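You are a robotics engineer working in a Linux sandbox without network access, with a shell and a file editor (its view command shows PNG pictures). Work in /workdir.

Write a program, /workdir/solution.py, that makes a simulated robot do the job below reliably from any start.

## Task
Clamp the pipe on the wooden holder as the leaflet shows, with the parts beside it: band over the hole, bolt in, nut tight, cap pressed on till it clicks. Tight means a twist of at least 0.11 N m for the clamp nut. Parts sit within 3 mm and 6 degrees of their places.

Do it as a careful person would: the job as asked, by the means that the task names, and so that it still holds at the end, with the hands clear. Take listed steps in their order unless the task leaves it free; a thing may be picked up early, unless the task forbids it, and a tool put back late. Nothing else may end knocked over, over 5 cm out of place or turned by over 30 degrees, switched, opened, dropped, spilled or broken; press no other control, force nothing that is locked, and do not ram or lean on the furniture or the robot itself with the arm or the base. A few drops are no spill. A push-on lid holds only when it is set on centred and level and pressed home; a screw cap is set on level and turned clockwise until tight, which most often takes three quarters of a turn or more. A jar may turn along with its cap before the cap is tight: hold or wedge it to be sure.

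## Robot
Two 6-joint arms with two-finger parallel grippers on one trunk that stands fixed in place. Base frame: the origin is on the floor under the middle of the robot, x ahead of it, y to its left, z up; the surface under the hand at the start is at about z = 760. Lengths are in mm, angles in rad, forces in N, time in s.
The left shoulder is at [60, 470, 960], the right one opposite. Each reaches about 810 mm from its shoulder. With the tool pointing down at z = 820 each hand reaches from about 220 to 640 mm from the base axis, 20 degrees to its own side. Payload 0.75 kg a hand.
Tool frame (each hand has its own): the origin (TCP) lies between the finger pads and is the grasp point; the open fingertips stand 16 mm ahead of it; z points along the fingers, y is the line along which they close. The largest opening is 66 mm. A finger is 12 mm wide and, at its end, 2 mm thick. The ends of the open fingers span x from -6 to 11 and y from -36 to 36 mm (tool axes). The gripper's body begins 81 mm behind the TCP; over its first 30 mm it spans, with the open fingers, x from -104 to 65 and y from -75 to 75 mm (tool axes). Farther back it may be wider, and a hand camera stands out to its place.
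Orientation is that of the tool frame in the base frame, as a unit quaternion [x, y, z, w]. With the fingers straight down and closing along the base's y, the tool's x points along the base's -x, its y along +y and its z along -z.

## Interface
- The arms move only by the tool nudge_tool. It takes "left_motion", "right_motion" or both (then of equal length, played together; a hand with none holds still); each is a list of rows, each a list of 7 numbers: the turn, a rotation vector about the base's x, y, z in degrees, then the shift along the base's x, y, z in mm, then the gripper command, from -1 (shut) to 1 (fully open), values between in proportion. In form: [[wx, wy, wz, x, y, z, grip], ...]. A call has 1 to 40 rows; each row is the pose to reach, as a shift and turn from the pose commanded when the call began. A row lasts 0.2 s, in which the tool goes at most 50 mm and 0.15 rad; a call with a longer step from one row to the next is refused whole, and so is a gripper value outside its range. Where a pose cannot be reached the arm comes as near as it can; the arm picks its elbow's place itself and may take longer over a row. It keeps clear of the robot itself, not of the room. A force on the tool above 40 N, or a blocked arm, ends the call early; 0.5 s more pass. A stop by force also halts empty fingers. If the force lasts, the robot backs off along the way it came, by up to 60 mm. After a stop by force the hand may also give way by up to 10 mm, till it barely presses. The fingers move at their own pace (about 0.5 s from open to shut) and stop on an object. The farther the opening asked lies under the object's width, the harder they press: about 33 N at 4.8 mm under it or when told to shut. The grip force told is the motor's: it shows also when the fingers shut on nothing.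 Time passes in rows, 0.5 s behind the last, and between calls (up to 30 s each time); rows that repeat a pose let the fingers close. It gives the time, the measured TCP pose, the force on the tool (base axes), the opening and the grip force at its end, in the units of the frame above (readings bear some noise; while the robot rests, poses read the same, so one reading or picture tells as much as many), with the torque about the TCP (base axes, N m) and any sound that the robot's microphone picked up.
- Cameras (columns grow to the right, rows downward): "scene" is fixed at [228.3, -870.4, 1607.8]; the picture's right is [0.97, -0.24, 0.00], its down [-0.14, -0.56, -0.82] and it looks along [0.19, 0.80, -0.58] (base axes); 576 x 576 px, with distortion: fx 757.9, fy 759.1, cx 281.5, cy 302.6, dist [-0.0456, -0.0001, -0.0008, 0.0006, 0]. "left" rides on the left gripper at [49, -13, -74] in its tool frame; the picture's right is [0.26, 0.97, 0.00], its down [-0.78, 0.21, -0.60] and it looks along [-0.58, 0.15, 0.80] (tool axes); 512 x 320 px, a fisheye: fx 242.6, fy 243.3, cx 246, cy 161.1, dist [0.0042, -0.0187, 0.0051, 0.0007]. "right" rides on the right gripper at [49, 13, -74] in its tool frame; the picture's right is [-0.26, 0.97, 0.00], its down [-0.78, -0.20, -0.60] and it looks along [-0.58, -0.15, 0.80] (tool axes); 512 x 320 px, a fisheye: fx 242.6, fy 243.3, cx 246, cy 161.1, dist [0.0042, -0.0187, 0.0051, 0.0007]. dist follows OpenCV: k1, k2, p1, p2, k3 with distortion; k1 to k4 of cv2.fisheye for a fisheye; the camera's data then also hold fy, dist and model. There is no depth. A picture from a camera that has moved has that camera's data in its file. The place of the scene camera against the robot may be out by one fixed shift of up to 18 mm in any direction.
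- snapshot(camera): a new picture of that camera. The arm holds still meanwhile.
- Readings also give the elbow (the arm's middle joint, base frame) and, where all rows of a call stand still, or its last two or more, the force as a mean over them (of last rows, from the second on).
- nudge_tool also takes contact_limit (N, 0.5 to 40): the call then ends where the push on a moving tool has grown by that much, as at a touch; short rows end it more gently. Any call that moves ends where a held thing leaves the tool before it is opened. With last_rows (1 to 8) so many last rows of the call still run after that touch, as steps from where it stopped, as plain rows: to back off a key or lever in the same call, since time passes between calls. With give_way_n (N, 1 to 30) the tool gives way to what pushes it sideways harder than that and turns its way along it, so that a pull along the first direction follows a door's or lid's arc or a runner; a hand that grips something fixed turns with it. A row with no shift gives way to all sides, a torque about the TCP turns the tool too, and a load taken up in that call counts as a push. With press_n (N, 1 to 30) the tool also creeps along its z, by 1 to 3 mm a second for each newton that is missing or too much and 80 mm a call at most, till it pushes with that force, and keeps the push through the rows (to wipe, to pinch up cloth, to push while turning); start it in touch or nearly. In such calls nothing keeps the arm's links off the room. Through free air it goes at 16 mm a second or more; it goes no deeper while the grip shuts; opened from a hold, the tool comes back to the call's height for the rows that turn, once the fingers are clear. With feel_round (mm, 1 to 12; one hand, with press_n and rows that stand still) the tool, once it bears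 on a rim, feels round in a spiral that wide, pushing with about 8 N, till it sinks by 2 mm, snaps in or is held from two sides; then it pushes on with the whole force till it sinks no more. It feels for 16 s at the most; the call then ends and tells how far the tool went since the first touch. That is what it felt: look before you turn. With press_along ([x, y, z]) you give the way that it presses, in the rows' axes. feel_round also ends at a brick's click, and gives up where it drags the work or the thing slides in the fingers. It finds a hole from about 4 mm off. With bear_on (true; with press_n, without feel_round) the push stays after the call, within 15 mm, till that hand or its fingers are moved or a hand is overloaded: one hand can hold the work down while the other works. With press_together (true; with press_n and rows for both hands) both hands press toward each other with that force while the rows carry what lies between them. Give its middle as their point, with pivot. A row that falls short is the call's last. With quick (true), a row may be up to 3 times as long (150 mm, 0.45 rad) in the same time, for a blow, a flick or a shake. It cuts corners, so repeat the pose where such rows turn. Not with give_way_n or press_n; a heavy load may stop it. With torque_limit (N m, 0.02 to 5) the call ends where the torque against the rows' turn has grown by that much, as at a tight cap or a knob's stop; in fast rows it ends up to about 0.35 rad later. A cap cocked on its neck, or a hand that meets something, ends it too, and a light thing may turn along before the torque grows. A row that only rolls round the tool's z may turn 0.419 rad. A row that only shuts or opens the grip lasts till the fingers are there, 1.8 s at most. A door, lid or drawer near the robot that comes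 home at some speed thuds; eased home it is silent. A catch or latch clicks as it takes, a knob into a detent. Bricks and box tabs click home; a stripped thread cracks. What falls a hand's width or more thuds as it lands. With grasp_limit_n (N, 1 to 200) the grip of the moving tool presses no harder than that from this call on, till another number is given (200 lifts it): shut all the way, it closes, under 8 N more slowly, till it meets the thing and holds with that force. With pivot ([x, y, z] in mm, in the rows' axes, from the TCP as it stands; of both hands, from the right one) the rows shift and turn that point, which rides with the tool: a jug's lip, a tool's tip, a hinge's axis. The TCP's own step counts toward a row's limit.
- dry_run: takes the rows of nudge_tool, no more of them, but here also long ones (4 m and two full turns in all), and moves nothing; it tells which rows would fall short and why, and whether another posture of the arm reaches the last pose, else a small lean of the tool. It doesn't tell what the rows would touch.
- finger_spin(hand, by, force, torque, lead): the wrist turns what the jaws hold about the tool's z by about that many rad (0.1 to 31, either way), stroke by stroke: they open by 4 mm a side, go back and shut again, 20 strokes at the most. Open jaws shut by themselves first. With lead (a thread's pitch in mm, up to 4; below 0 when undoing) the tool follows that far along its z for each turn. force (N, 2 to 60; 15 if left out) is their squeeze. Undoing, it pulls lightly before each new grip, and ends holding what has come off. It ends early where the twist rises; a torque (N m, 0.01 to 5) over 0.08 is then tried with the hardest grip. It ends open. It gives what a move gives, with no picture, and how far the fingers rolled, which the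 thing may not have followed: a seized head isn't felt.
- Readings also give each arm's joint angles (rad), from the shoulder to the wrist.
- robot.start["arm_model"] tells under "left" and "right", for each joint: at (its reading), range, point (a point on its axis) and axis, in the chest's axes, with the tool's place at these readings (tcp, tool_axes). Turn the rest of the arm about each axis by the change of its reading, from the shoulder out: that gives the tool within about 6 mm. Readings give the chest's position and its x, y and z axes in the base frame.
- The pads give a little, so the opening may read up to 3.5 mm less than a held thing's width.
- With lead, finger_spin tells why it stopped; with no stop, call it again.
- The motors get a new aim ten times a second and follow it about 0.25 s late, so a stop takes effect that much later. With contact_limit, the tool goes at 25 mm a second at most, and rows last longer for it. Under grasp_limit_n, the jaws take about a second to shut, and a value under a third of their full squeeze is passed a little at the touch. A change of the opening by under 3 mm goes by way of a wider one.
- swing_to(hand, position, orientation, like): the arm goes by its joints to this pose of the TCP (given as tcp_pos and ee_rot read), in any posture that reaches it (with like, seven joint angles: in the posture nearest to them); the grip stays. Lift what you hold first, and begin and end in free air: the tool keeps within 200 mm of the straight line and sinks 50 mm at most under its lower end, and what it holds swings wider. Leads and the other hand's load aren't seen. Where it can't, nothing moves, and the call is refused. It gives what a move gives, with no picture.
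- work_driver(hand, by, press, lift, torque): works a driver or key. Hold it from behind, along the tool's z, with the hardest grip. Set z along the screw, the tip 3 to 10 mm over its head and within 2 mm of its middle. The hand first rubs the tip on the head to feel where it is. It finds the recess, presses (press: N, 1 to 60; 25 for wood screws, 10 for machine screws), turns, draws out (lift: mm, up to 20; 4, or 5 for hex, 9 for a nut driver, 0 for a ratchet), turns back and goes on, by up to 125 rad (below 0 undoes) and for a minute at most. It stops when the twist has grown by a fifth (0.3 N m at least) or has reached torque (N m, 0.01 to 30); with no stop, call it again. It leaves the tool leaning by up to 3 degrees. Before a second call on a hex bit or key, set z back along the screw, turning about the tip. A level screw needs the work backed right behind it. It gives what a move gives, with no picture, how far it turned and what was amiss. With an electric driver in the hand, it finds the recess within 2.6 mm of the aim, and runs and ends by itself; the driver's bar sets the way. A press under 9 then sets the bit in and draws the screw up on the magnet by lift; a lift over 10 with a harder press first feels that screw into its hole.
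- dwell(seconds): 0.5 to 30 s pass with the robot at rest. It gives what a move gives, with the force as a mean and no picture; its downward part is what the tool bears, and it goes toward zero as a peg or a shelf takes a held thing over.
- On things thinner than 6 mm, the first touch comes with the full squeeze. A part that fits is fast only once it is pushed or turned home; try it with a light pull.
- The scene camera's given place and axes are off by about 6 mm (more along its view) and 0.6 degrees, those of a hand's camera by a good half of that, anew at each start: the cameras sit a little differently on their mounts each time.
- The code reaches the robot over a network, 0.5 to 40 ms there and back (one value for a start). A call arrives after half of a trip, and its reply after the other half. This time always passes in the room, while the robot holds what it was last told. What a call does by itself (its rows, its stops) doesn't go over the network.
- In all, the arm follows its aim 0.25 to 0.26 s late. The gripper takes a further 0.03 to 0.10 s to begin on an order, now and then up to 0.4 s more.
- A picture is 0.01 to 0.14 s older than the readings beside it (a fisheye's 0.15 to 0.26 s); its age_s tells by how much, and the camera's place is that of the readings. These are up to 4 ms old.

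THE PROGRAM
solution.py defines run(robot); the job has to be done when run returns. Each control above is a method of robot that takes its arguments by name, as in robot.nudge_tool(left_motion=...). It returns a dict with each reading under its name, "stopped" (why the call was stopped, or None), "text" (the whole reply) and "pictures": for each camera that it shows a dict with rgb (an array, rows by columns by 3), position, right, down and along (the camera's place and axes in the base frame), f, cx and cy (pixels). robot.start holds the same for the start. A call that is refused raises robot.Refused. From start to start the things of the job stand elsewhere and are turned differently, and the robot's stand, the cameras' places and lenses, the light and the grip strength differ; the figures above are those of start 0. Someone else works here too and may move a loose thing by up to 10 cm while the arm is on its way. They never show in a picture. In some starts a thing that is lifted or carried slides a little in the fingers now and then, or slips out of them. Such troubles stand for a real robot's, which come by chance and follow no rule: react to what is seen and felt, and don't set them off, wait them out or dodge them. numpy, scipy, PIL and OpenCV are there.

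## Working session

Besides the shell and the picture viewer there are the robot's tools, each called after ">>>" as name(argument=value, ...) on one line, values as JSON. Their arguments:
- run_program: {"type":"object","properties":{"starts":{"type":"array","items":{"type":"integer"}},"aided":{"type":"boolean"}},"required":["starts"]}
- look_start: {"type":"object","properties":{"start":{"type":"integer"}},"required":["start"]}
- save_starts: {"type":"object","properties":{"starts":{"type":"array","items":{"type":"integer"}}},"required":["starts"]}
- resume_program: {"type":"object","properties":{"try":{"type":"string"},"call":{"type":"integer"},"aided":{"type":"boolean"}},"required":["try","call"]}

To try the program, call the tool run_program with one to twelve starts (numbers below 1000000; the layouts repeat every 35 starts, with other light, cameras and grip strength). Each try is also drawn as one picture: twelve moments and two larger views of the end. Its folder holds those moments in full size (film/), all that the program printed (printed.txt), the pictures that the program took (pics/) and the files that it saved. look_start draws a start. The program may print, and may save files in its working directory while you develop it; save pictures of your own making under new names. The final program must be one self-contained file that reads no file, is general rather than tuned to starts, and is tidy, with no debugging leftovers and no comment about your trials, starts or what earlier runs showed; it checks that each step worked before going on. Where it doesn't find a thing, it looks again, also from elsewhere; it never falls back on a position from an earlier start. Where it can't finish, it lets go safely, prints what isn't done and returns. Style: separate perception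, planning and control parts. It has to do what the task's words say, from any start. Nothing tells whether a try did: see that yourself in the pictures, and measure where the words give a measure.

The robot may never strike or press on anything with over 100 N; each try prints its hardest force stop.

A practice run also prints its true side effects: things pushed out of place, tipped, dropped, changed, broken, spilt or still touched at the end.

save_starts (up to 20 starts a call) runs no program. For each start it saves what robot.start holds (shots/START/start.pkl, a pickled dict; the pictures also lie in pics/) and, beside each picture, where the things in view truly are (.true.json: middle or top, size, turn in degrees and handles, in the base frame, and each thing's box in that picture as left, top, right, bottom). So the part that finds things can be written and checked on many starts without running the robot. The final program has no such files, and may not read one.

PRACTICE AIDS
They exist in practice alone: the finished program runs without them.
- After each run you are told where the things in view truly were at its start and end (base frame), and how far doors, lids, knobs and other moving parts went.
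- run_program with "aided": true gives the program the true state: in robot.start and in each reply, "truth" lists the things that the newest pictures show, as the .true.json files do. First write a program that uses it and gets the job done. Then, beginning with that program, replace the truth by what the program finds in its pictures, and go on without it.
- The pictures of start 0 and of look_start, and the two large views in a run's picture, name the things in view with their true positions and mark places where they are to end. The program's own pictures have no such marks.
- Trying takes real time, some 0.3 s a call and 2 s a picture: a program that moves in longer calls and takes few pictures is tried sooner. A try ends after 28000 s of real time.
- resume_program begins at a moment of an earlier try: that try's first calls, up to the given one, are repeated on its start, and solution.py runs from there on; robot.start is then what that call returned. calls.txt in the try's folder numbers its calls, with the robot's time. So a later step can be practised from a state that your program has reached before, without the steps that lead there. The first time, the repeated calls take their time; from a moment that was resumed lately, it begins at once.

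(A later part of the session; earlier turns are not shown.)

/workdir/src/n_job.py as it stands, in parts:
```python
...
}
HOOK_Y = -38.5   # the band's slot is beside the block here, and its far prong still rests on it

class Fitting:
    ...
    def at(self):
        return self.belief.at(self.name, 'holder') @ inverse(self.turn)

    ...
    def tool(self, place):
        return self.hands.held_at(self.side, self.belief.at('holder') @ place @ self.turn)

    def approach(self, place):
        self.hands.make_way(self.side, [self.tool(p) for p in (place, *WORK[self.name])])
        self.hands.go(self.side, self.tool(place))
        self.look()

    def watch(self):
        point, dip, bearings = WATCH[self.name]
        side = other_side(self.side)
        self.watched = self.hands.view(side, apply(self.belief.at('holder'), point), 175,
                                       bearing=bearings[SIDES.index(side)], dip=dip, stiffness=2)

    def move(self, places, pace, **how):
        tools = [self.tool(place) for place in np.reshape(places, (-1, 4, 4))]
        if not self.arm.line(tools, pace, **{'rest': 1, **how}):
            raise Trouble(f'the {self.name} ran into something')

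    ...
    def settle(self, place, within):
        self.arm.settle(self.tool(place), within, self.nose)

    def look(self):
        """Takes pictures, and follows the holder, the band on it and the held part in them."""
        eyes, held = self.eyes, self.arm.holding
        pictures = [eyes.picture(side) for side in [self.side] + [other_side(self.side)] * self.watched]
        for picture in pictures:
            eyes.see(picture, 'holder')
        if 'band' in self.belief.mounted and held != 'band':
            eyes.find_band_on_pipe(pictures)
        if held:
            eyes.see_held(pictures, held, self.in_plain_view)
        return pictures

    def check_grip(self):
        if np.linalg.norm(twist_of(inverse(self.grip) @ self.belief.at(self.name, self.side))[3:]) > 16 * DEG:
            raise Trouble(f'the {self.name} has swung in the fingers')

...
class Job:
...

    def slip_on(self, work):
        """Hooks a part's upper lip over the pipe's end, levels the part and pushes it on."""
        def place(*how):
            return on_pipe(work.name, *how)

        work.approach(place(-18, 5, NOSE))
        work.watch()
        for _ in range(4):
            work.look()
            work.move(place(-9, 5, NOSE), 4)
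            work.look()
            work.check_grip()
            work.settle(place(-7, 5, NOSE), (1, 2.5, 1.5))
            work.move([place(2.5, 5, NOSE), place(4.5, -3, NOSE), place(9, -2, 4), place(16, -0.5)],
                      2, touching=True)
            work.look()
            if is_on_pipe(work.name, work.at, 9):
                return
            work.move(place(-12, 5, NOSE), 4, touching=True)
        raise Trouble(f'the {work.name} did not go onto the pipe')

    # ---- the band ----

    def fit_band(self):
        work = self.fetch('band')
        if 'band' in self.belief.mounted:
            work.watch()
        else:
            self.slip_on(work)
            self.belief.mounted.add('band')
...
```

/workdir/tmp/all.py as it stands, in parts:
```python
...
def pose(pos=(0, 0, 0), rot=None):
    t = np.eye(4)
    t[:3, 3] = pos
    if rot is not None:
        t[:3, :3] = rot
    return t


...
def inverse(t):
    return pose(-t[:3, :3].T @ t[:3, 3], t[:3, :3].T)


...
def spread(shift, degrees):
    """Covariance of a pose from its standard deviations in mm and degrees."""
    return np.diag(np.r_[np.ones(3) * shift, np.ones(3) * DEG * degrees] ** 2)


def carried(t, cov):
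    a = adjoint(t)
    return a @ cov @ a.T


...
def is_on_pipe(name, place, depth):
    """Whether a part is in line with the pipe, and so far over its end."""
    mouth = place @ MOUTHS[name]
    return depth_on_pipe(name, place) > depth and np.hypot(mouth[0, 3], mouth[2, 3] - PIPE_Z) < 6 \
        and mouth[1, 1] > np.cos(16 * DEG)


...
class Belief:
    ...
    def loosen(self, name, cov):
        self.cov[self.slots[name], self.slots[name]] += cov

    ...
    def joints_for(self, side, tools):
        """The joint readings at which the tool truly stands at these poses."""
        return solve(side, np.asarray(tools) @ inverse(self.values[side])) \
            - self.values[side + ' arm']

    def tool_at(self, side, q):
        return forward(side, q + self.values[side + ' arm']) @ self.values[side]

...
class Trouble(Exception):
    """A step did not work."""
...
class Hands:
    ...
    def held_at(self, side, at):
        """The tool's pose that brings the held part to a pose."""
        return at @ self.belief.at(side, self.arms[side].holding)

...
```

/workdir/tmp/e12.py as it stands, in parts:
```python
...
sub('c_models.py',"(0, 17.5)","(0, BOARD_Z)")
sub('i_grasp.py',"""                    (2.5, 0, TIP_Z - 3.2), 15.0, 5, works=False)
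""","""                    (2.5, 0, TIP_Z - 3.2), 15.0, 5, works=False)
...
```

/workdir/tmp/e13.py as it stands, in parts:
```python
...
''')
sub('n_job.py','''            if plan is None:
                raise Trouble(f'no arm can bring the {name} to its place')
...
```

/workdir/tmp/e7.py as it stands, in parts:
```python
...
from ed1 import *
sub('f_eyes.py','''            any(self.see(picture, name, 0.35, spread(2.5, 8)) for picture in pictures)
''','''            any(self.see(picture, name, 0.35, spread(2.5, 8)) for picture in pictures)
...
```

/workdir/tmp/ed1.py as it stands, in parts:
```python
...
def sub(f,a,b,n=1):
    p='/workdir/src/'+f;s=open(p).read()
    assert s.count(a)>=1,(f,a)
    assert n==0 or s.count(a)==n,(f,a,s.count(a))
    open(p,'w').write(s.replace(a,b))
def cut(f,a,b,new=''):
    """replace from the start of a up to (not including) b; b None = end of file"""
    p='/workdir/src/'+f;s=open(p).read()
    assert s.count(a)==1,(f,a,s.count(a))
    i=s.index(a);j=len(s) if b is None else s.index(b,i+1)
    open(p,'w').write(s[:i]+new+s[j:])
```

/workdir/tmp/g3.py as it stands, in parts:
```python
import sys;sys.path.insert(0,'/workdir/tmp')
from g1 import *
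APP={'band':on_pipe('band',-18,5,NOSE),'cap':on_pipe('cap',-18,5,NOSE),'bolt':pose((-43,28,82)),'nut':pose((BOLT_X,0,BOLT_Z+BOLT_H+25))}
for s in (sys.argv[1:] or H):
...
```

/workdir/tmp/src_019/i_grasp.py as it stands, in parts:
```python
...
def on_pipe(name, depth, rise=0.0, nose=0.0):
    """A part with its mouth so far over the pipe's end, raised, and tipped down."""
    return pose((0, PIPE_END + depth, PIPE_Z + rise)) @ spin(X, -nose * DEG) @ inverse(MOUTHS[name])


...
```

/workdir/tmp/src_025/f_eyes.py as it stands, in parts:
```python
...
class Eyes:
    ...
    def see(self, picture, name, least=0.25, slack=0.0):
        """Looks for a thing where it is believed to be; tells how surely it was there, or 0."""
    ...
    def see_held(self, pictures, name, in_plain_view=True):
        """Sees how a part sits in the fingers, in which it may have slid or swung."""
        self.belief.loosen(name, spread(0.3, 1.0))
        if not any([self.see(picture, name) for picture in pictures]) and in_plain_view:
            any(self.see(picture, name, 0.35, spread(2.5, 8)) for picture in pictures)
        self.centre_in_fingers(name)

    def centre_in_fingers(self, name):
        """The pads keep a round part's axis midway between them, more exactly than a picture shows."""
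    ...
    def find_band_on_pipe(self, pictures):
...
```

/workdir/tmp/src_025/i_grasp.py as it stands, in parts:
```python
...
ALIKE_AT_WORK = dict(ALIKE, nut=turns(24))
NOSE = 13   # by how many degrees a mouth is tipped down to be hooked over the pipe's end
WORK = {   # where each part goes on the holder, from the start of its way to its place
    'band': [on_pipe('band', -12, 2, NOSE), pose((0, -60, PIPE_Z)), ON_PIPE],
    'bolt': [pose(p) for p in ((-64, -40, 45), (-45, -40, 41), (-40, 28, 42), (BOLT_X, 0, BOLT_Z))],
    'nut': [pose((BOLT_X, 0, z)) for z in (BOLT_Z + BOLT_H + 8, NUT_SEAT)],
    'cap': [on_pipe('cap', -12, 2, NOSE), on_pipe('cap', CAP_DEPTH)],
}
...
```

```bash
cd /workdir && cat > tmp/e16.py <<'EOF'
import sys; sys.path.insert(0,'/workdir/tmp')
from ed1 import *
# ---- entry ----
sub('i_grasp.py',"NOSE = 13   # by how many degrees a mouth is tipped down to be hooked over the pipe's end",
    "NOSES = {'band': 13, 'cap': 19}   # by how many degrees a mouth is tipped down to be hooked over the pipe")
sub('i_grasp.py',"on_pipe('band', -12, 2, NOSE)","on_pipe('band', -12, 2, NOSES['band'])")
sub('i_grasp.py',"on_pipe('cap', -12, 2, NOSE)","on_pipe('cap', -12, 2, NOSES['cap'])")
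cut('n_job.py','    def slip_on(self, work):','    # ---- the band ----','''    def slip_on(self, work):
        """Hooks a part's upper lip over the pipe's end, levels the part and pushes it on."""
        work.approach(on_pipe(work.name, -18, 5, NOSES[work.name]))
        work.watch()
        work.look()
        for deeper, beside in ((0, 0.8), (-2, 2), (1.5, 0.8), (-1, -0.5)):
            if self.try_mouth(work, NOSES[work.name], HOOK_DEPTHS[work.name] + deeper, beside):
                return
        raise Trouble(f'the {work.name} did not go onto the pipe')

    def try_mouth(self, work, nose, depth, beside):
        """A soft arm glances off the pipe's end to one side, so the mouth is aimed a little to the other."""
        def place(*how, share=1.0):
            return pose(share * beside * (X if work.side == 'left' else -X)) @ on_pipe(work.name, *how)

        work.move(place(-10, 5, nose), 4)
        work.look()
        work.check_grip()
        work.settle(place(-8, 5, nose), (1, 2.5, 1.5))
        work.move([place(depth, 5, nose), place(depth + 2, -3, nose), place(9, -2, 4),
                   place(16, -0.5, share=0)], 2, touching=True)
        work.look(touched=True)
        if is_on_pipe(work.name, work.at, 9):
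            return True
        work.move(place(-13, 5, nose), 4, touching=True)
        work.look(touched=True)
        return False

''')
sub('n_job.py',"HOOK_Y = -38.5 ","HOOK_DEPTHS = {'band': 2.5, 'cap': 0.0}   # how far over the pipe's end a mouth is when its lip is lowered\nHOOK_Y = -38.5 ")
sub('n_job.py','''    def look(self):
        """Takes pictures, and follows the holder, the band on it and the held part in them."""
''','''    def look(self, touched=False):
        """Takes pictures, and follows the holder, the band on it and the held part in them."""
''')
sub('n_job.py','''        if 'band' in self.belief.mounted and held != 'band':
            eyes.find_band_on_pipe(pictures)
        if held:
''','''        if 'band' in self.belief.mounted and held != 'band' and self.name != 'cap':
            eyes.find_band_on_pipe(pictures)
        if touched:
            eyes.allow_swing(held)
        if held:
''')
sub('n_job.py','''        return self.hands.held_at(self.side, self.belief.at('holder') @ place @ self.turn)
''','''        tool = self.hands.held_at(self.side, self.belief.at('holder') @ place @ self.turn)
        if np.linalg.norm((self.belief.tool_at(self.side, self.belief.joints_for(self.side, tool)) - tool)[:3, 3]) > 6:
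            raise Trouble(f'held like this, the {self.name} does not reach its place')
        return tool
''')
sub('f_eyes.py','''            any(self.see(picture, name, 0.35, spread(2.5, 8)) for picture in pictures)
        self.centre_in_fingers(name)
''','''            any(self.see(picture, name, 0.35, spread(2.5, 1 if name == 'nut' else 8)) for picture in pictures)
        self.centre_in_fingers(name)

    def allow_swing(self, name):
        """A held part that has met something may have swung between the pads."""
        pads = inverse(self.belief.values[name]) @ pose(10 * Z)
        self.belief.loosen(name, carried(pads, spread((0.5, 0, 0.5), 8 * Y)))
''')
EOF
python3 tmp/e16.py && cd tmp && sed -i "s/on_pipe('band',-18,5,NOSE)/on_pipe('band',-18,5,13)/; s/on_pipe('cap',-18,5,NOSE)/on_pipe('cap',-18,5,NOSES['cap'])/" g3.py && ../py g1.py | sed 's/|.*|.*|.*|/|/'
```

```text
 0 [517. 110.] | r5 q1.16 w1.00 c1.5 1s
 1 [517. 110.] | r5 q1.27 w1.00 c1.5 1s
 2 [517.  10.] | r11 q1.14 w1.02 c1.9 1s
 3 [517. 110.] | r5 q1.30 w1.00 c1.5 1s
 4 [567. 210.] | r11 q1.09 >[-136 -210]LYING l14 q1.07 w0.93 c1.3 2s
 5 [467.  10.] | r11 q1.15 w1.32 c2.1 1s
 6 [467. -40.] | r10 q1.12 w1.55 c2.6 1s
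 7 [467.  10.] | r11 q1.26 w1.32 c2.1 0s
 8 [467.  60.] | r10 q1.05 w1.27 c2.5 1s
 9 [517. 110.] | r5 q1.16 w1.00 c1.5 1s
10 [517. 110.] | r5 q1.12 w1.00 c1.5 2s
11 [517. 210.] | r11 q1.09 >[-136 -180]LYING l14 q1.16 w0.89 c1.3 1s
12 [517.  60.] | r11 q1.18 w1.03 c2.1 1s
13 [467.  60.] | r11 q1.15 w1.14 c2.0 1s
14 [517. 210.] | l11 q1.18 >[-150   14]LYING l2 q1.87 w1.22 c0.8 1s
15 [467.  10.] | r11 q1.69 w1.32 c2.1 0s
16 [517. 110.] | r5 q1.24 w1.00 c1.5 1s
17 [517.  60.] | r11 q1.24 w1.03 c2.1 1s
18 [467. 110.] | r11 q1.17 w1.10 c2.2 1s
19 [467.  10.] | r11 q1.41 w1.32 c2.1 1s
21 [517.  60.] | r11 q1.30 w1.03 c2.1 1s
22 [517. 160.] | r11 q0.98 w0.66 c4.7 1s
23 [517.  60.] | r5 q1.15 w1.01 c1.5 1s
24 [517. 110.] | r5 q1.28 w1.00 c1.5 1s
25 [567. 160.] | l4 q1.29 >[-162  143]LYING l2 q1.92 w0.98 c0.8 2s
26 [517. 110.] | r5 q1.15 w1.00 c1.5 1s
27 [517. 160.] | r11 q1.25 w0.66 c4.7 1s
28 [467.  60.] | r11 q1.21 w1.14 c2.0 1s
29 [517. 110.] | r5 q1.28 w1.00 c1.5 1s
30 [517. 110.] | r5 q1.28 w1.00 c1.5 1s
31 [467.  10.] | r11 q1.70 w1.32 c2.1 0s
32 [467. 110.] | r5 q1.31 w1.08 c1.5 1s
33 [467. -40.] | r11 q1.21 w1.46 c2.1 0s
34 [517. 210.] | r11 q1.23 >[-136 -180]LYING l14 q1.16 w0.89 c1.3 1s
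```

```bash
cd /workdir && ls && wc -l src/*.py && cat hooks.py
```

```text
__pycache__
build.py
dev.py
drops.json
holder_true.json
hooks.py
leaflet_true.json
lib0.py
lint.py
mont.py
pics
py
runs
shots
show.py
sm.sh
solution.py
src
start0
tl.sh
tmp
vis0.py
x1.py
x2.py
x3.py
x4.py
x5.py
x6.py
x7.py
x8.py
    95 src/a_geometry.py
   394 src/b_fit.py
   172 src/c_models.py
    66 src/d_kinematics.py
   114 src/e_belief.py
   222 src/f_eyes.py
   154 src/g_search.py
   182 src/h_plan.py
   214 src/i_grasp.py
   252 src/k_control.py
   130 src/m_handling.py
   165 src/m_scout.py
   148 src/m_spanner.py
   482 src/n_job.py
  2790 total
# ---------------- dev hooks ----------------
import pickle as _pk, copy as _copy, time as _time, json as _json, traceback as _tb, resource as _res
np.set_printoptions(precision=2,suppress=True,linewidth=200)
import builtins as _bi
_logf=open('log.txt','w');_picf=open('pics.stream','wb');_callf=open('calls.stream','wb')
def print(*a,**k): _bi.print(*a,**k,file=_logf); _logf.flush()
def _dump(f,x): _pk.dump(x,f);f.flush()
_CAP=1150
class _Cap(Exception): pass
_D=dict(grip={},truth={},fresh=set(),calls=0,wall={},H=None,t0=_time.time(),lay=None,moved={})
_NAMES=dict(band='steel band clamp',bolt='short carriage bolt',nut='clamp nut',cap='white end cap',socket='tall socket',leaflet='clamp leaflet')
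_BACK={v:k for k,v in _NAMES.items()}
def _v(v,f='%.1f'): return '('+' '.join(f%x for x in v)+')'
def _tw(t): d=twist_of(t); return _v(d[:3])+_v(d[3:]/DEG)
def _slim(rep): return {a:b for a,b in rep.items() if a not in('pictures','truth','text')}
class _Robot:
    def __init__(s,r):
        _dump(_callf,('start',{},_slim(r.start),0)); s._r=r; s.start=r.start; s.Refused=r.Refused; s._note(r.start)
        if 'nut' in _D['truth']:
            HT=_json.load(open('/workdir/holder_true.json'))
            for k in HT:
                tt=[t for c in('scene','left','right') for t in _json.load(open(f'/workdir/shots/{k}/pics/000_{c}.true.json'))['things'] if t['name']=='clamp nut']
                if np.allclose(tt[0]['centre'],_D['truth']['nut']['centre'],atol=1.5): _D['lay']=int(k);_D['H']=np.r_[HT[k][:2],760];print('LAYOUT',k,HT[k][:2])
    def _note(s,rep):
        if rep.get('truth') is not None: _D['fresh']=set()
        for t in rep.get('truth',[]) or []:
            n=_BACK.get(t['name'],t['name']);o=_D['truth'].get(n);B=_D.get('B')
            if o and B and np.linalg.norm(np.subtract(o['centre'],t['centre']))>8 and n not in _D['grip'] and B.parents.get(n)=='holder' and n not in B.mounted: print('  MOVED',n,o['centre'],'->',t['centre'],t['yaw'],t['tilt'],'at #%d'%_D['calls'])
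            _D['truth'][n]=t;_D['fresh'].add(n)
            if B and B.parents.get(n) not in SIDES: _D['grip'].pop(n,None)
    def __getattr__(s,k):
        f=getattr(s._r,k)
        def g(**kw):
            if _D['calls']>=_CAP: raise _Cap()
            _D['calls']+=1;t=_time.time()
            rep=f(**kw); t=_time.time()-t; s._note(rep); _dump(_callf,(k,kw,_slim(rep),t))
            w=_D['wall'].setdefault(k,[0,0]);w[0]+=1;w[1]+=t
            head=' '.join(l for l in rep['text'].split('\n') if not l.startswith(('time_s','left_','right_','chest')) and 'joints allow a turn' not in l and 'stops so far' not in l)
            if k!='snapshot' and (rep['stopped'] or head): print('  #%d %s: %s'%(_D['calls'],k,head[:200].replace('\n',' ')))
            return rep
        return g
_MID=dict(band=(-16,0,0),bolt=(0,0,15),nut=(0,0,4.15),cap=(0,0,13.5),socket=(0,0,32),leaflet=(0,0,94))
def _state(B,n):
    h=B.at(n,'holder');c=apply(h,_MID[n]);x=_v(h[:3,3])
    x+=' r%.1f y%.0f'%(roll_of(h),yaw_of(h)/DEG) if n=='band' else ' t%.0f y%.0f'%(np.arccos(np.clip(h[2,2],-1,1))/DEG,yaw_of(h)/DEG)
    if n in _D['fresh'] and _D['H'] is not None:
        t=_D['truth'][n];x+=' E'+_v(c-(t['centre']-_D['H']))+' T t%d y%d'%(t['tilt'],t['yaw']+90*(n in('band','nut','leaflet')))
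    if B.parents[n] in SIDES and n in _D['grip']: x+=' slip'+_v(twist_of(inverse(_D['grip'][n])@B.at(n,B.parents[n]))*[1,1,1,57,57,57],'%.0f')
    return x
def _lean(B): return dict(B.__dict__,cov=None)
_pic0=Eyes.picture
def _picture(self,side,data=None):
    _D['B']=self.belief
    data=data or self.robot.snapshot(camera=side)['pictures'][side]
    p=_pic0(self,side,data); p.no=_D['calls']; p.key=(p.no,side); p.fits={}
    _dump(_picf,dict(kind='pic',key=p.key,no=p.no,side=side,data=dict(data,rgb=cv2.imencode('.png',np.asarray(data['rgb']))[1]),gap=self.arms[side].gap,gaps={s:a.gap for s,a in self.arms.items()},holding={s:a.holding for s,a in self.arms.items()},before=self.belief.__dict__,truth={k:_D['truth'][k] for k in _D['fresh']},H=_D['H'],where=[f.name for f in _tb.extract_stack()[-9:-1]]))
    return p
Eyes.picture=_picture
_fit0=Eyes.fit
def _fit(self,picture,name,*a,**k):
    f=_fit0(self,picture,name,*a,**k); picture.fits[name]=f; return f
Eyes.fit=_fit
_see0=Eyes.see
def _see(self,picture,name,*a,**k):
    pre=self.belief.at(name,picture.camera); ok=_see0(self,picture,name,*a,**k); f=picture.fits[name]
    d=twist_of(inverse(pre)@self.belief.at(name,picture.camera));B=self.belief
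    if name!='holder' or not ok or np.linalg.norm(d[:3])>2.5: print('  #%d %s %s %s %.2f n%d d%.1f/%.0f %s'%(picture.no,picture.side[0],name,'ok' if ok else 'NO',f.support,f.count,np.linalg.norm(d[:3]),np.linalg.norm(d[3:])/DEG,'' if name=='holder' else _state(B,name)))
    _dump(_picf,dict(kind='see',key=picture.key,name=name,fit=f.__dict__,after=_lean(B))); return ok
Eyes.see=_see
_hang0=Belief.hang
def _hang(self,name,parent):
    _hang0(self,name,parent)
    if parent in SIDES: _D['grip'][name]=self.at(name,parent)
Belief.hang=_hang
def _wrap(cls,k,show,before=None):
    f=getattr(cls,k)
    def g(self,*a,**kw):
        if before: print('%s #%d t%.0f'%(before(self,*a,**kw),_D['calls'],_time.time()-_D['t0']))
        n=_D['calls'];r=f(self,*a,**kw);t=show and show(self,r,_D['calls']-n,*a,**kw)
        if t: print('  #%d %s %s'%(_D['calls'],k,t))
        return r
    setattr(cls,k,g)
def _F(s): return ' F'+_v(s.reply[s.side+'_contact_force'],'%.0f')
def _err(s,goal):
    m=s.miss(np.reshape(goal,(-1,4,4))[-1])
    return _v(-m[:3])+_v(-m[3:]/DEG)+_F(s)
def _tip(s): return _v(apply(s.belief.at(s.side,'holder'),(0,0,TIP_Z)))
_wrap(Arm,'settle',lambda s,r,n,goal,*a,**k:'%s %s n%d q2 %.2f %s'%(s.side[0],r,n,s.q[2],_err(s,goal)) if n>0 else '')
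_wrap(Arm,'step',lambda s,r,n,goal,*a,**k:'%s %s tip%s'%(s.side[0],_err(s,goal),_tip(s)) if k.get('rest') or len(a)>3 else '')
_wrap(Arm,'line',lambda s,r,n,goal,*a,**k:'%s %s tip%s'%(s.side[0],_err(s,goal),_tip(s)) if k.get('touching') or (s.holding and (a[:1] or [20])[0]<=6) else '')
_wrap(Arm,'set_gap',lambda s,r,n,gap,*a,**k:'%s %.1f f %.1f'%(s.side[0],r,s.reply[s.side+'_finger_force']) if gap==0 or abs(r-gap)>2 else '')
_wrap(Arm,'roll',lambda s,r,n,a,*b,**k:'%.0f %s q5 %.3f lag %.0f M %.2f gap %.1f tip%s'%(a/DEG,r,s.q[5],1000*s.lead[5],s.twist,s.gap,_tip(s))+_F(s))
_wrap(Arm,'push',lambda s,r,n,f,*a,**k:'%s%s tip%s lead%s'%(_v(f,'%.0f'),_F(s),_tip(s),_v(s.lead*1000,'%.0f')))
_wrap(Survey,'find',lambda s,r,n,name,*a,**k:'%s %.2f %s n%d'%(name,r[0],None if r[1] is None else (_v((s.belief.at(None,'holder')@r[1])[:3,3],'%.0f'),'T',name in _D['truth'] and _D['H'] is not None and _v(_D['truth'][name]['centre']-_D['H'],'%.0f')),len(s.pictures)))
_wrap(Chooser,'plan',lambda s,r,n,name,*a,**k:'%s %s'%(name,r and (r[0],GRASPS[name].index(r[1]),r[3] is not None and _v((s.belief.at(None,'holder')@r[3])[:3,3],'%.0f'))))
_wrap(Scout,'review',lambda s,r,n,*a,**k:str(r))
for _c,_ks in ((Job,'fit_band fit_bolt fit_nut fit_cap free_hands take_stock slip_on shove_band hook_band carry_band seat_bolt start_nut press_cap reach_for_nut square_neck'),(Scout,'look_round search inspect'),(Hands,'pick put_down lay_aside'),(Spanner,'tighten wrench true_up centre'),(Fitting,'leave back_out')):
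    for _k in _ks.split():
        _wrap(_c,_k,None,lambda s,*a,_k=_k,**k:_k.upper()+' '+' '.join(x for x in a if isinstance(x,str)))
_go0=Hands.go
def _go(self,side,goal):
    arm=self.arms[side];drops=_D.setdefault('drops',_json.load(open('/workdir/drops.json')).get(str(_D['lay']),{}))
    how=drops.pop(arm.holding,None) if arm.holding else None
    if how is not None:
        print('DROP',arm.holding,how,'#%d'%_D['calls'])
        if isinstance(how,list):
            B=self.belief;path=self.planner.route(side,pose(apply(B.at('holder'),how)-(goal@B.at(arm.holding,side))[:3,3])@goal);k=len(path)
        else:
            path=self.planner.route(side,goal);k=max(1,int(len(path)*how))
        arm.follow(path[:k]);arm.grip=float(2*(arm.gap+12)/66-1);arm.follow(path[k-1:k+3]);arm.set_gap(0,3)
    _go0(self,side,goal)
Hands.go=_go
_run0=run
def run(robot):
    try: _run0(_Robot(robot))
    except _Cap: print('CAPPED')
    except Exception: print(_tb.format_exc());raise
    finally:
        print('END calls',_D['calls'],'wall %.0f cpu %.0f mem %.0f'%(_time.time()-_D['t0'],_time.process_time(),_res.getrusage(0).ru_maxrss/1024),{k:(v[0],round(v[1])) for k,v in _D['wall'].items()})
```

```bash
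cd /workdir && cat src/g_search.py src/m_scout.py
```

```text
# ======================================================================================
# Perception: searching the table
# ======================================================================================

PALE_TOPS = {'band': (13, 26), 'cap': (16, 26), 'socket': (9.5, 64), 'bolt': (10, 5),
             'nut': (7.7, 8)}   # the radius and height of what stands out from the wood


class Survey:
    """Pictures of the table or the board, laid onto one grid in which pale things stand out from the wood."""

    CELL = 2.0

    def __init__(self, belief, middle, reach, on_board=False):
        self.belief, self.pictures, self.on_board = belief, [], on_board
        self.floor = TABLE_Z + BOARD_Z * on_board
        self.corner = np.subtract(middle[:2], reach)
        count = np.int32(np.multiply(reach, (2, 2)) / self.CELL)
        self.cells = self.corner + self.CELL * np.moveaxis(np.indices(count), 0, -1)

    def add(self, *pictures):
        """Adds pictures, and places all of them by what is now known of the arms."""
        self.pictures += pictures
        for picture in self.pictures:
            picture.forget_maps()
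            picture.at = self.belief.tool_at(picture.side, picture.joints) \
                @ self.belief.at(picture.camera, picture.side)

    def over_board(self, places):
        holder = self.belief.at('holder')
        return np.all(np.abs((places - holder[:2, 3]) @ holder[:2, :2] - (-13, 20)) < (50, 131), -1)

    def open_places(self):
        """Points where a loose part may lie."""
        places = self.cells[6::12, 6::12].reshape(-1, 2)
        points = np.c_[places, np.full(len(places), self.floor + 10)]
        taken = self.over_board(places) != self.on_board
        if not self.on_board:
            taken |= self.over_board(places - (25, 0))
        if 'leaflet' in self.belief.known:
            x, y, _ = apply(self.belief.at(None, 'leaflet'), points).T
            taken |= (x > -85) & (y > -150)
        return points[~taken]

    def views_of(self, points):
        return sum((self.shown(picture, points, 340)[0] for picture in self.pictures), np.zeros(len(points)))

    @staticmethod
    def shown(picture, points, within=400):
        """Which of these points the picture shows near and steep enough, and at which pixels."""
        local = apply(inverse(picture.at), points)
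        pixels, far = picture.project(local), np.linalg.norm(local, axis=-1)
        steep = picture.at[2, 3] - points[..., 2] > 0.5 * far
        return picture.shows(pixels) & (far < within) & steep, pixels

    def layer(self, picture, height):
        """The picture's greyness on the grid at a height, and where it is shown."""
        points = np.dstack([self.cells, np.full(self.cells.shape[:2], self.floor + height)])
        shown, pixels = self.shown(picture, points)
        return picture.sample(picture.grey, pixels), shown

    def standing_out(self, name):
        """How much each cell looks like the part's middle, over all pictures."""
        radius, height = np.divide(PALE_TOPS[name], (self.CELL, 1))
        size = 2 * int(0.8 * radius) + 1
        disc = cv2.getStructuringElement(cv2.MORPH_ELLIPSE, (size, size))
        ring = np.round(circle(0, 0, 0, 1.25 * radius + 2)[:8, :2]).astype(int)
        total, views = 0.0, 0.7
        for picture in self.pictures:
            grey, shown = self.layer(picture, height)
            shown = cv2.erode(np.uint8(shown), disc)
            soft = cv2.blur(grey, (3, 3))
            around = np.sort([np.roll(soft, step, (0, 1)) for step in ring], 0)
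            inside = np.minimum(cv2.filter2D(grey, -1, disc / disc.sum()), 0.09)
            gain = inside - around[3 if name == 'band' else 5]
            gain = cv2.dilate(np.maximum(gain, 0), np.ones((3, 3), np.uint8))
            total, views = total + shown * gain / (gain + 0.06), views + shown
        return cv2.GaussianBlur(total / views, (0, 0), 1.0)

    def taken(self, name):
        """Balls that fill the other things, as far as they stand out over the floor."""
        found = np.vstack([np.c_[apply(self.belief.at(other), bulk[:, :3]), bulk[:, 3]]
                           for other, bulk in BULK.items() if other != name and other in self.belief.known])
        return found[found[:, 2] + found[:, 3] > self.floor + 3]

    def has_room(self, name, at):
        """Whether a part can be at a pose, or would be inside another thing there."""
        own, taken = BULK[name], self.taken(name)
        apart = np.linalg.norm(apply(at, own[:, :3])[:, None] - taken[:, :3], axis=2)
        return np.all(apart > 0.6 * own[:, 3:] + np.minimum(taken[:, 3], 14))

    def candidates(self, name, shunned, count):
        """The likeliest places of a part, away from other things and from shunned places."""
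        score, places = self.standing_out(name), []
        score[self.over_board(self.cells) != self.on_board] = 0
        for x, y, _, radius in [*self.taken(name), *((*p, self.floor, 4) for p in shunned)]:
            self._blank(score, (x, y), radius + 0.5 * PALE_TOPS[name][0])
        while len(places) < count and score.max() > max(0.15, 0.55 * places[0][0] if places else 0):
            cell = np.unravel_index(score.argmax(), score.shape)
            places.append((score[cell], self.cells[cell]))
            self._blank(score, self.cells[cell], 2.2 * PALE_TOPS[name][0])
        return places

    def _blank(self, score, place, radius):
        row, col = np.round((place - self.corner) / self.CELL)
        cv2.circle(score, (int(col), int(row)), int(radius / self.CELL), 0, -1)

    def find(self, name, shunned=(), ways=slice(None), count=3):
        """(worth, pose) of the place and pose that suit the pictures best."""
        belief, best = self.belief, (0.0, None)
        things = [(belief.at(other), SHAPES[other]) for other in SHAPES
                  if other != name and other in belief.known]
        for score, place in self.candidates(name, shunned, count):
            top = np.r_[place, self.floor + PALE_TOPS[name][1]]
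            rim = np.vstack([top, circle(*top, 35 if name == 'band' else 16)])
            pictures = sorted((p for p in self.pictures if self.shown(p, top)[0]),
                              key=lambda p: np.linalg.norm(p.at[:3, 3] - top)
                              / self.shown(p, rim)[0].mean() ** 2)[:3]
            if not pictures:
                continue
            first, fits = pictures[0], []
            back = inverse(first.at)
            for way in range(len(RESTS[name]))[ways]:
                guesses = resting_poses(name, *place, self.floor, slice(way, way + 1))
                cov = sliding(guesses[0], 14 if name == 'band' else 3.5, 13)
                fits += best_fits(first, SHAPES[name], back @ guesses, cov,
                                  [(back @ at, solids) for at, solids in things])[:len(guesses)]
            for fit in fits:
                at = first.at @ fit.at
                if self.on_board and not self.has_room(name, at):
                    continue
                others = [(inverse(at) @ there, solids) for there, solids in things]
                seen = [fit] + [locate(p, SHAPES[name], inverse(p.at) @ at, sliding(at, 2.5, 5), others,
                                       tries=500, keep=1) for p in pictures[1:]]
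                support = (sum(f.support * f.count for f in seen) + 0.2 * 30) \
                    / (sum(f.count for f in seen) + 30)
                best = max(best, (support + 0.4 * score, at), key=lambda b: b[0])
            for picture in pictures:
                picture.forget_maps()
        return best

    def bare_wood(self):
        """A function that tells how far places are from anything not seen to be bare wood."""
        wood, views = 0.0, 0.01
        for picture in self.pictures:
            grey, shown = self.layer(picture, 0)
            if shown.any():
                wood = wood + shown * (grey < np.percentile(grey[shown], 30) + 0.1)
                views = views + shown
        clear = cv2.medianBlur(np.uint8(wood / views > 0.45), 7)
        room = cv2.distanceTransform(np.pad(clear, 1), cv2.DIST_L2, 3)[1:-1, 1:-1] * self.CELL
        corner, last = self.corner, np.subtract(room.shape, 1)
        return lambda places: room[tuple(np.clip((places - corner) / Survey.CELL, 0, last).astype(int).T)]

# ======================================================================================
# Control: moving the cameras to find things
# ======================================================================================

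ON_HOLDER = {'band': 0.28, 'bolt': 0.2, 'nut': 0.21, 'cap': 0.28}   # the least support of a part there


class Scout:
    """Finds the things of the job, and finds them again when they are gone."""

    def __init__(self, hands):
        self.hands, self.belief, self.eyes = hands, hands.belief, hands.eyes
        self.shunned = {name: [] for name in LOOSE}   # places that proved wrong

    def on_holder(self, *point):
        return apply(self.belief.at('holder'), point)

    def picture_of(self, point, distance, sides=None, slant=0.0, **way):
        """A picture of a point from the nearer arm, the other one being out of the way."""
        hands = self.hands
        for side in sides or sorted(SIDES, key=lambda s: np.linalg.norm(SHOULDERS[s] - point)):
            hands.planner.booked = {s: [] for s in SIDES}
            hands.park(other_side(side))
            if hands.view(side, point, distance, bearing=easy_bearing(side, point) + slant, **way):
                return self.eyes.picture(side)
        return None

    def find_holder(self):
        pictures = [self.eyes.picture(side, self.hands.robot.start['pictures'][side]) for side in SIDES]
        further = (self.picture_of(np.array([x, y, TABLE_Z]), 330, slant=slant, dip=50, over=170)
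                   for x, slant in ((500, 0), (540, 25), (460, -25)) for y in (120, -20, 260))
        for picture in filter(None, itertools.chain(pictures, further)):
            self.eyes.find_holder(picture)
            if 'holder' in self.belief.known:
                self.eyes.find_leaflet(picture)
                if self.confirm_holder():
                    return
        raise Lost('the holder was not found')

    def confirm_holder(self):
        """Looks at the holder from several sides, which also tells the errors of both arms."""
        belief, seen = self.belief, 0
        for side, slants in (('left', (20, -30)), ('right', (25, -15))):
            for slant, dip in zip(slants, (50, 38)):
                picture = self.picture_of(self.on_holder(-20, -20, 40), 210, [side], slant, dip=dip, over=90)
                seen += bool(picture and self.eyes.see(picture, 'holder', 0.3))
                if picture and 'leaflet' in belief.known:
                    self.eyes.see(picture, 'leaflet', 0.38)
                elif picture:
                    self.eyes.find_leaflet(picture)
        if seen < 2:
            belief.drop('holder')
            belief.drop('leaflet')
        return seen >= 2

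    def find_leaflet(self):
        for y, slant in ((60, 0), (0, -15), (120, 15)):
            if 'leaflet' not in self.belief.known:
                picture = self.picture_of(self.on_holder(130, y, 70), 370, None, slant, dip=28, over=150)
                if picture:
                    self.eyes.find_leaflet(picture)

    def sweep(self, survey, views):
        """Takes pictures until each open place of a survey is in so many of them."""
        points = survey.open_places()
        for _ in range(4 * views):
            lack = np.maximum(views - survey.views_of(points), 0)
            if (lack > 0).mean() < 0.06 and lack.max(initial=0) < views:
                return
            near = np.linalg.norm(points[:, None] - points, axis=2) < 130
            weights = near[(near @ lack ** 2).argmax()] * lack
            target = weights @ points / weights.sum()
            slant = (0, 30, -30)[len(survey.pictures) % 3]
            picture = self.picture_of(target, 215, None, slant, dip=62, over=100)
            if picture:
                self.eyes.see(picture, 'holder', 0.33)
                survey.add(picture)
            else:
                points = points[np.linalg.norm(points - target, axis=1) > 60]

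    def pick_out(self, survey, names, least, **how):
        """Takes in the parts that a survey shows well enough; of look-alikes, the surest first."""
        found = {name: survey.find(name, self.shunned[name], **how) for name in names}
        while found:
            name = max(found, key=lambda name: found[name][0])
            worth, at = found.pop(name)
            if worth < least:
                return
            self.eyes.on_table(name, at, 4, 8)
            for other, (worth, there) in found.items():
                if worth > least and np.linalg.norm(there[:2, 3] - at[:2, 3]) < 35:
                    found[other] = survey.find(other, self.shunned[other], **how)

    def search(self, names, near=None, ways=slice(None)):
        """Finds loose parts: round a place first, then on the board, then all over with ever more views."""
        known = self.belief.known
        known.difference_update(names)
        regions = [((self.on_holder(-30, -95, 0), (190, 290)), ((2, 0.52), (3, 0.47), (5, 0.42)))]
        if near is not None:
            regions[:0] = [((near, (140, 140)), ((2, 0.52), (3, 0.5))),
                           ((self.on_holder(-13, 20, 0), (70, 150), True), ((3, 0.5),))]
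        for region, rounds in regions:
            survey = Survey(self.belief, *region)
            for views, least in rounds:
                self.sweep(survey, views)
                for group in (('band',), ('cap',), ('socket', 'bolt', 'nut')):
                    self.pick_out(survey, [name for name in group if name in names and name not in known],
                                  least, ways=ways, count=2 * views)
                if known.issuperset(names):
                    return survey
        for name in names:
            self.shunned[name] = []
        return survey

    def look_round(self):
        self.find_holder()
        self.find_leaflet()
        self.hands.chooser.bare = self.search(LOOSE, ways=slice(0, 1)).bare_wood()

    def inspect(self, name):
        """Looks closely at a part from several sides; tells whether it is where it was thought."""
        belief, eyes, supports = self.belief, self.eyes, []
        for slant in {'bolt': (0, 40, -40), 'nut': (0, 30)}.get(name, (0,)):
            picture = self.picture_of(belief.at(name)[:3, 3] + 6 * Z, 145, None, slant, dip=50, over=45)
            if picture is None:
                continue
            if name == 'nut' and belief.at(name)[2, 2] > 0.9:
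                eyes.find_flats(picture)
            supports.append(eyes.see(picture, name, 0.75 * self.hands.sure(name)))
            if not supports[-1]:
                return False
        return max(supports, default=1) > self.hands.sure(name)

    def shun(self, name):
        """What was taken for a part is something else."""
        self.shunned[name].append(self.belief.at(name)[:2, 3])
        self.belief.drop(name)

    def locate(self, name):
        """Makes sure of a loose part's place, searching for it if need be."""
        belief = self.belief
        for _ in range(5):
            if name in belief.known:
                if self.inspect(name):
                    return
                self.shun(name)
            self.search([name], belief.at(name)[:3, 3] if name in belief.slots else None)
            if name not in belief.known:
                break
        raise Lost(f'the {name} was not found')

    def review(self, names):
        """Looks at the holder from several sides; tells for each part whether it is on it."""
        supports, bolt_xs = {name: [] for name in ON_HOLDER if name in names}, []
        for slant in (0, 35, -35) if names else ():
            picture = self.picture_of(self.on_holder(-25, -25, 55), 160, None, slant, dip=55, over=70)
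            if picture and self.eyes.see(picture, 'holder'):
                for name, found in supports.items():
                    found.append(self.eyes.find_mounted([picture], name))
                if 'bolt' in names:
                    bolt_xs.append(self.belief.at('bolt', 'holder')[0, 3])
        if bolt_xs:
            self.eyes.bolt_in_slot(np.median(bolt_xs))
        return {name: np.median(found) > ON_HOLDER[name] for name, found in supports.items() if found}
```

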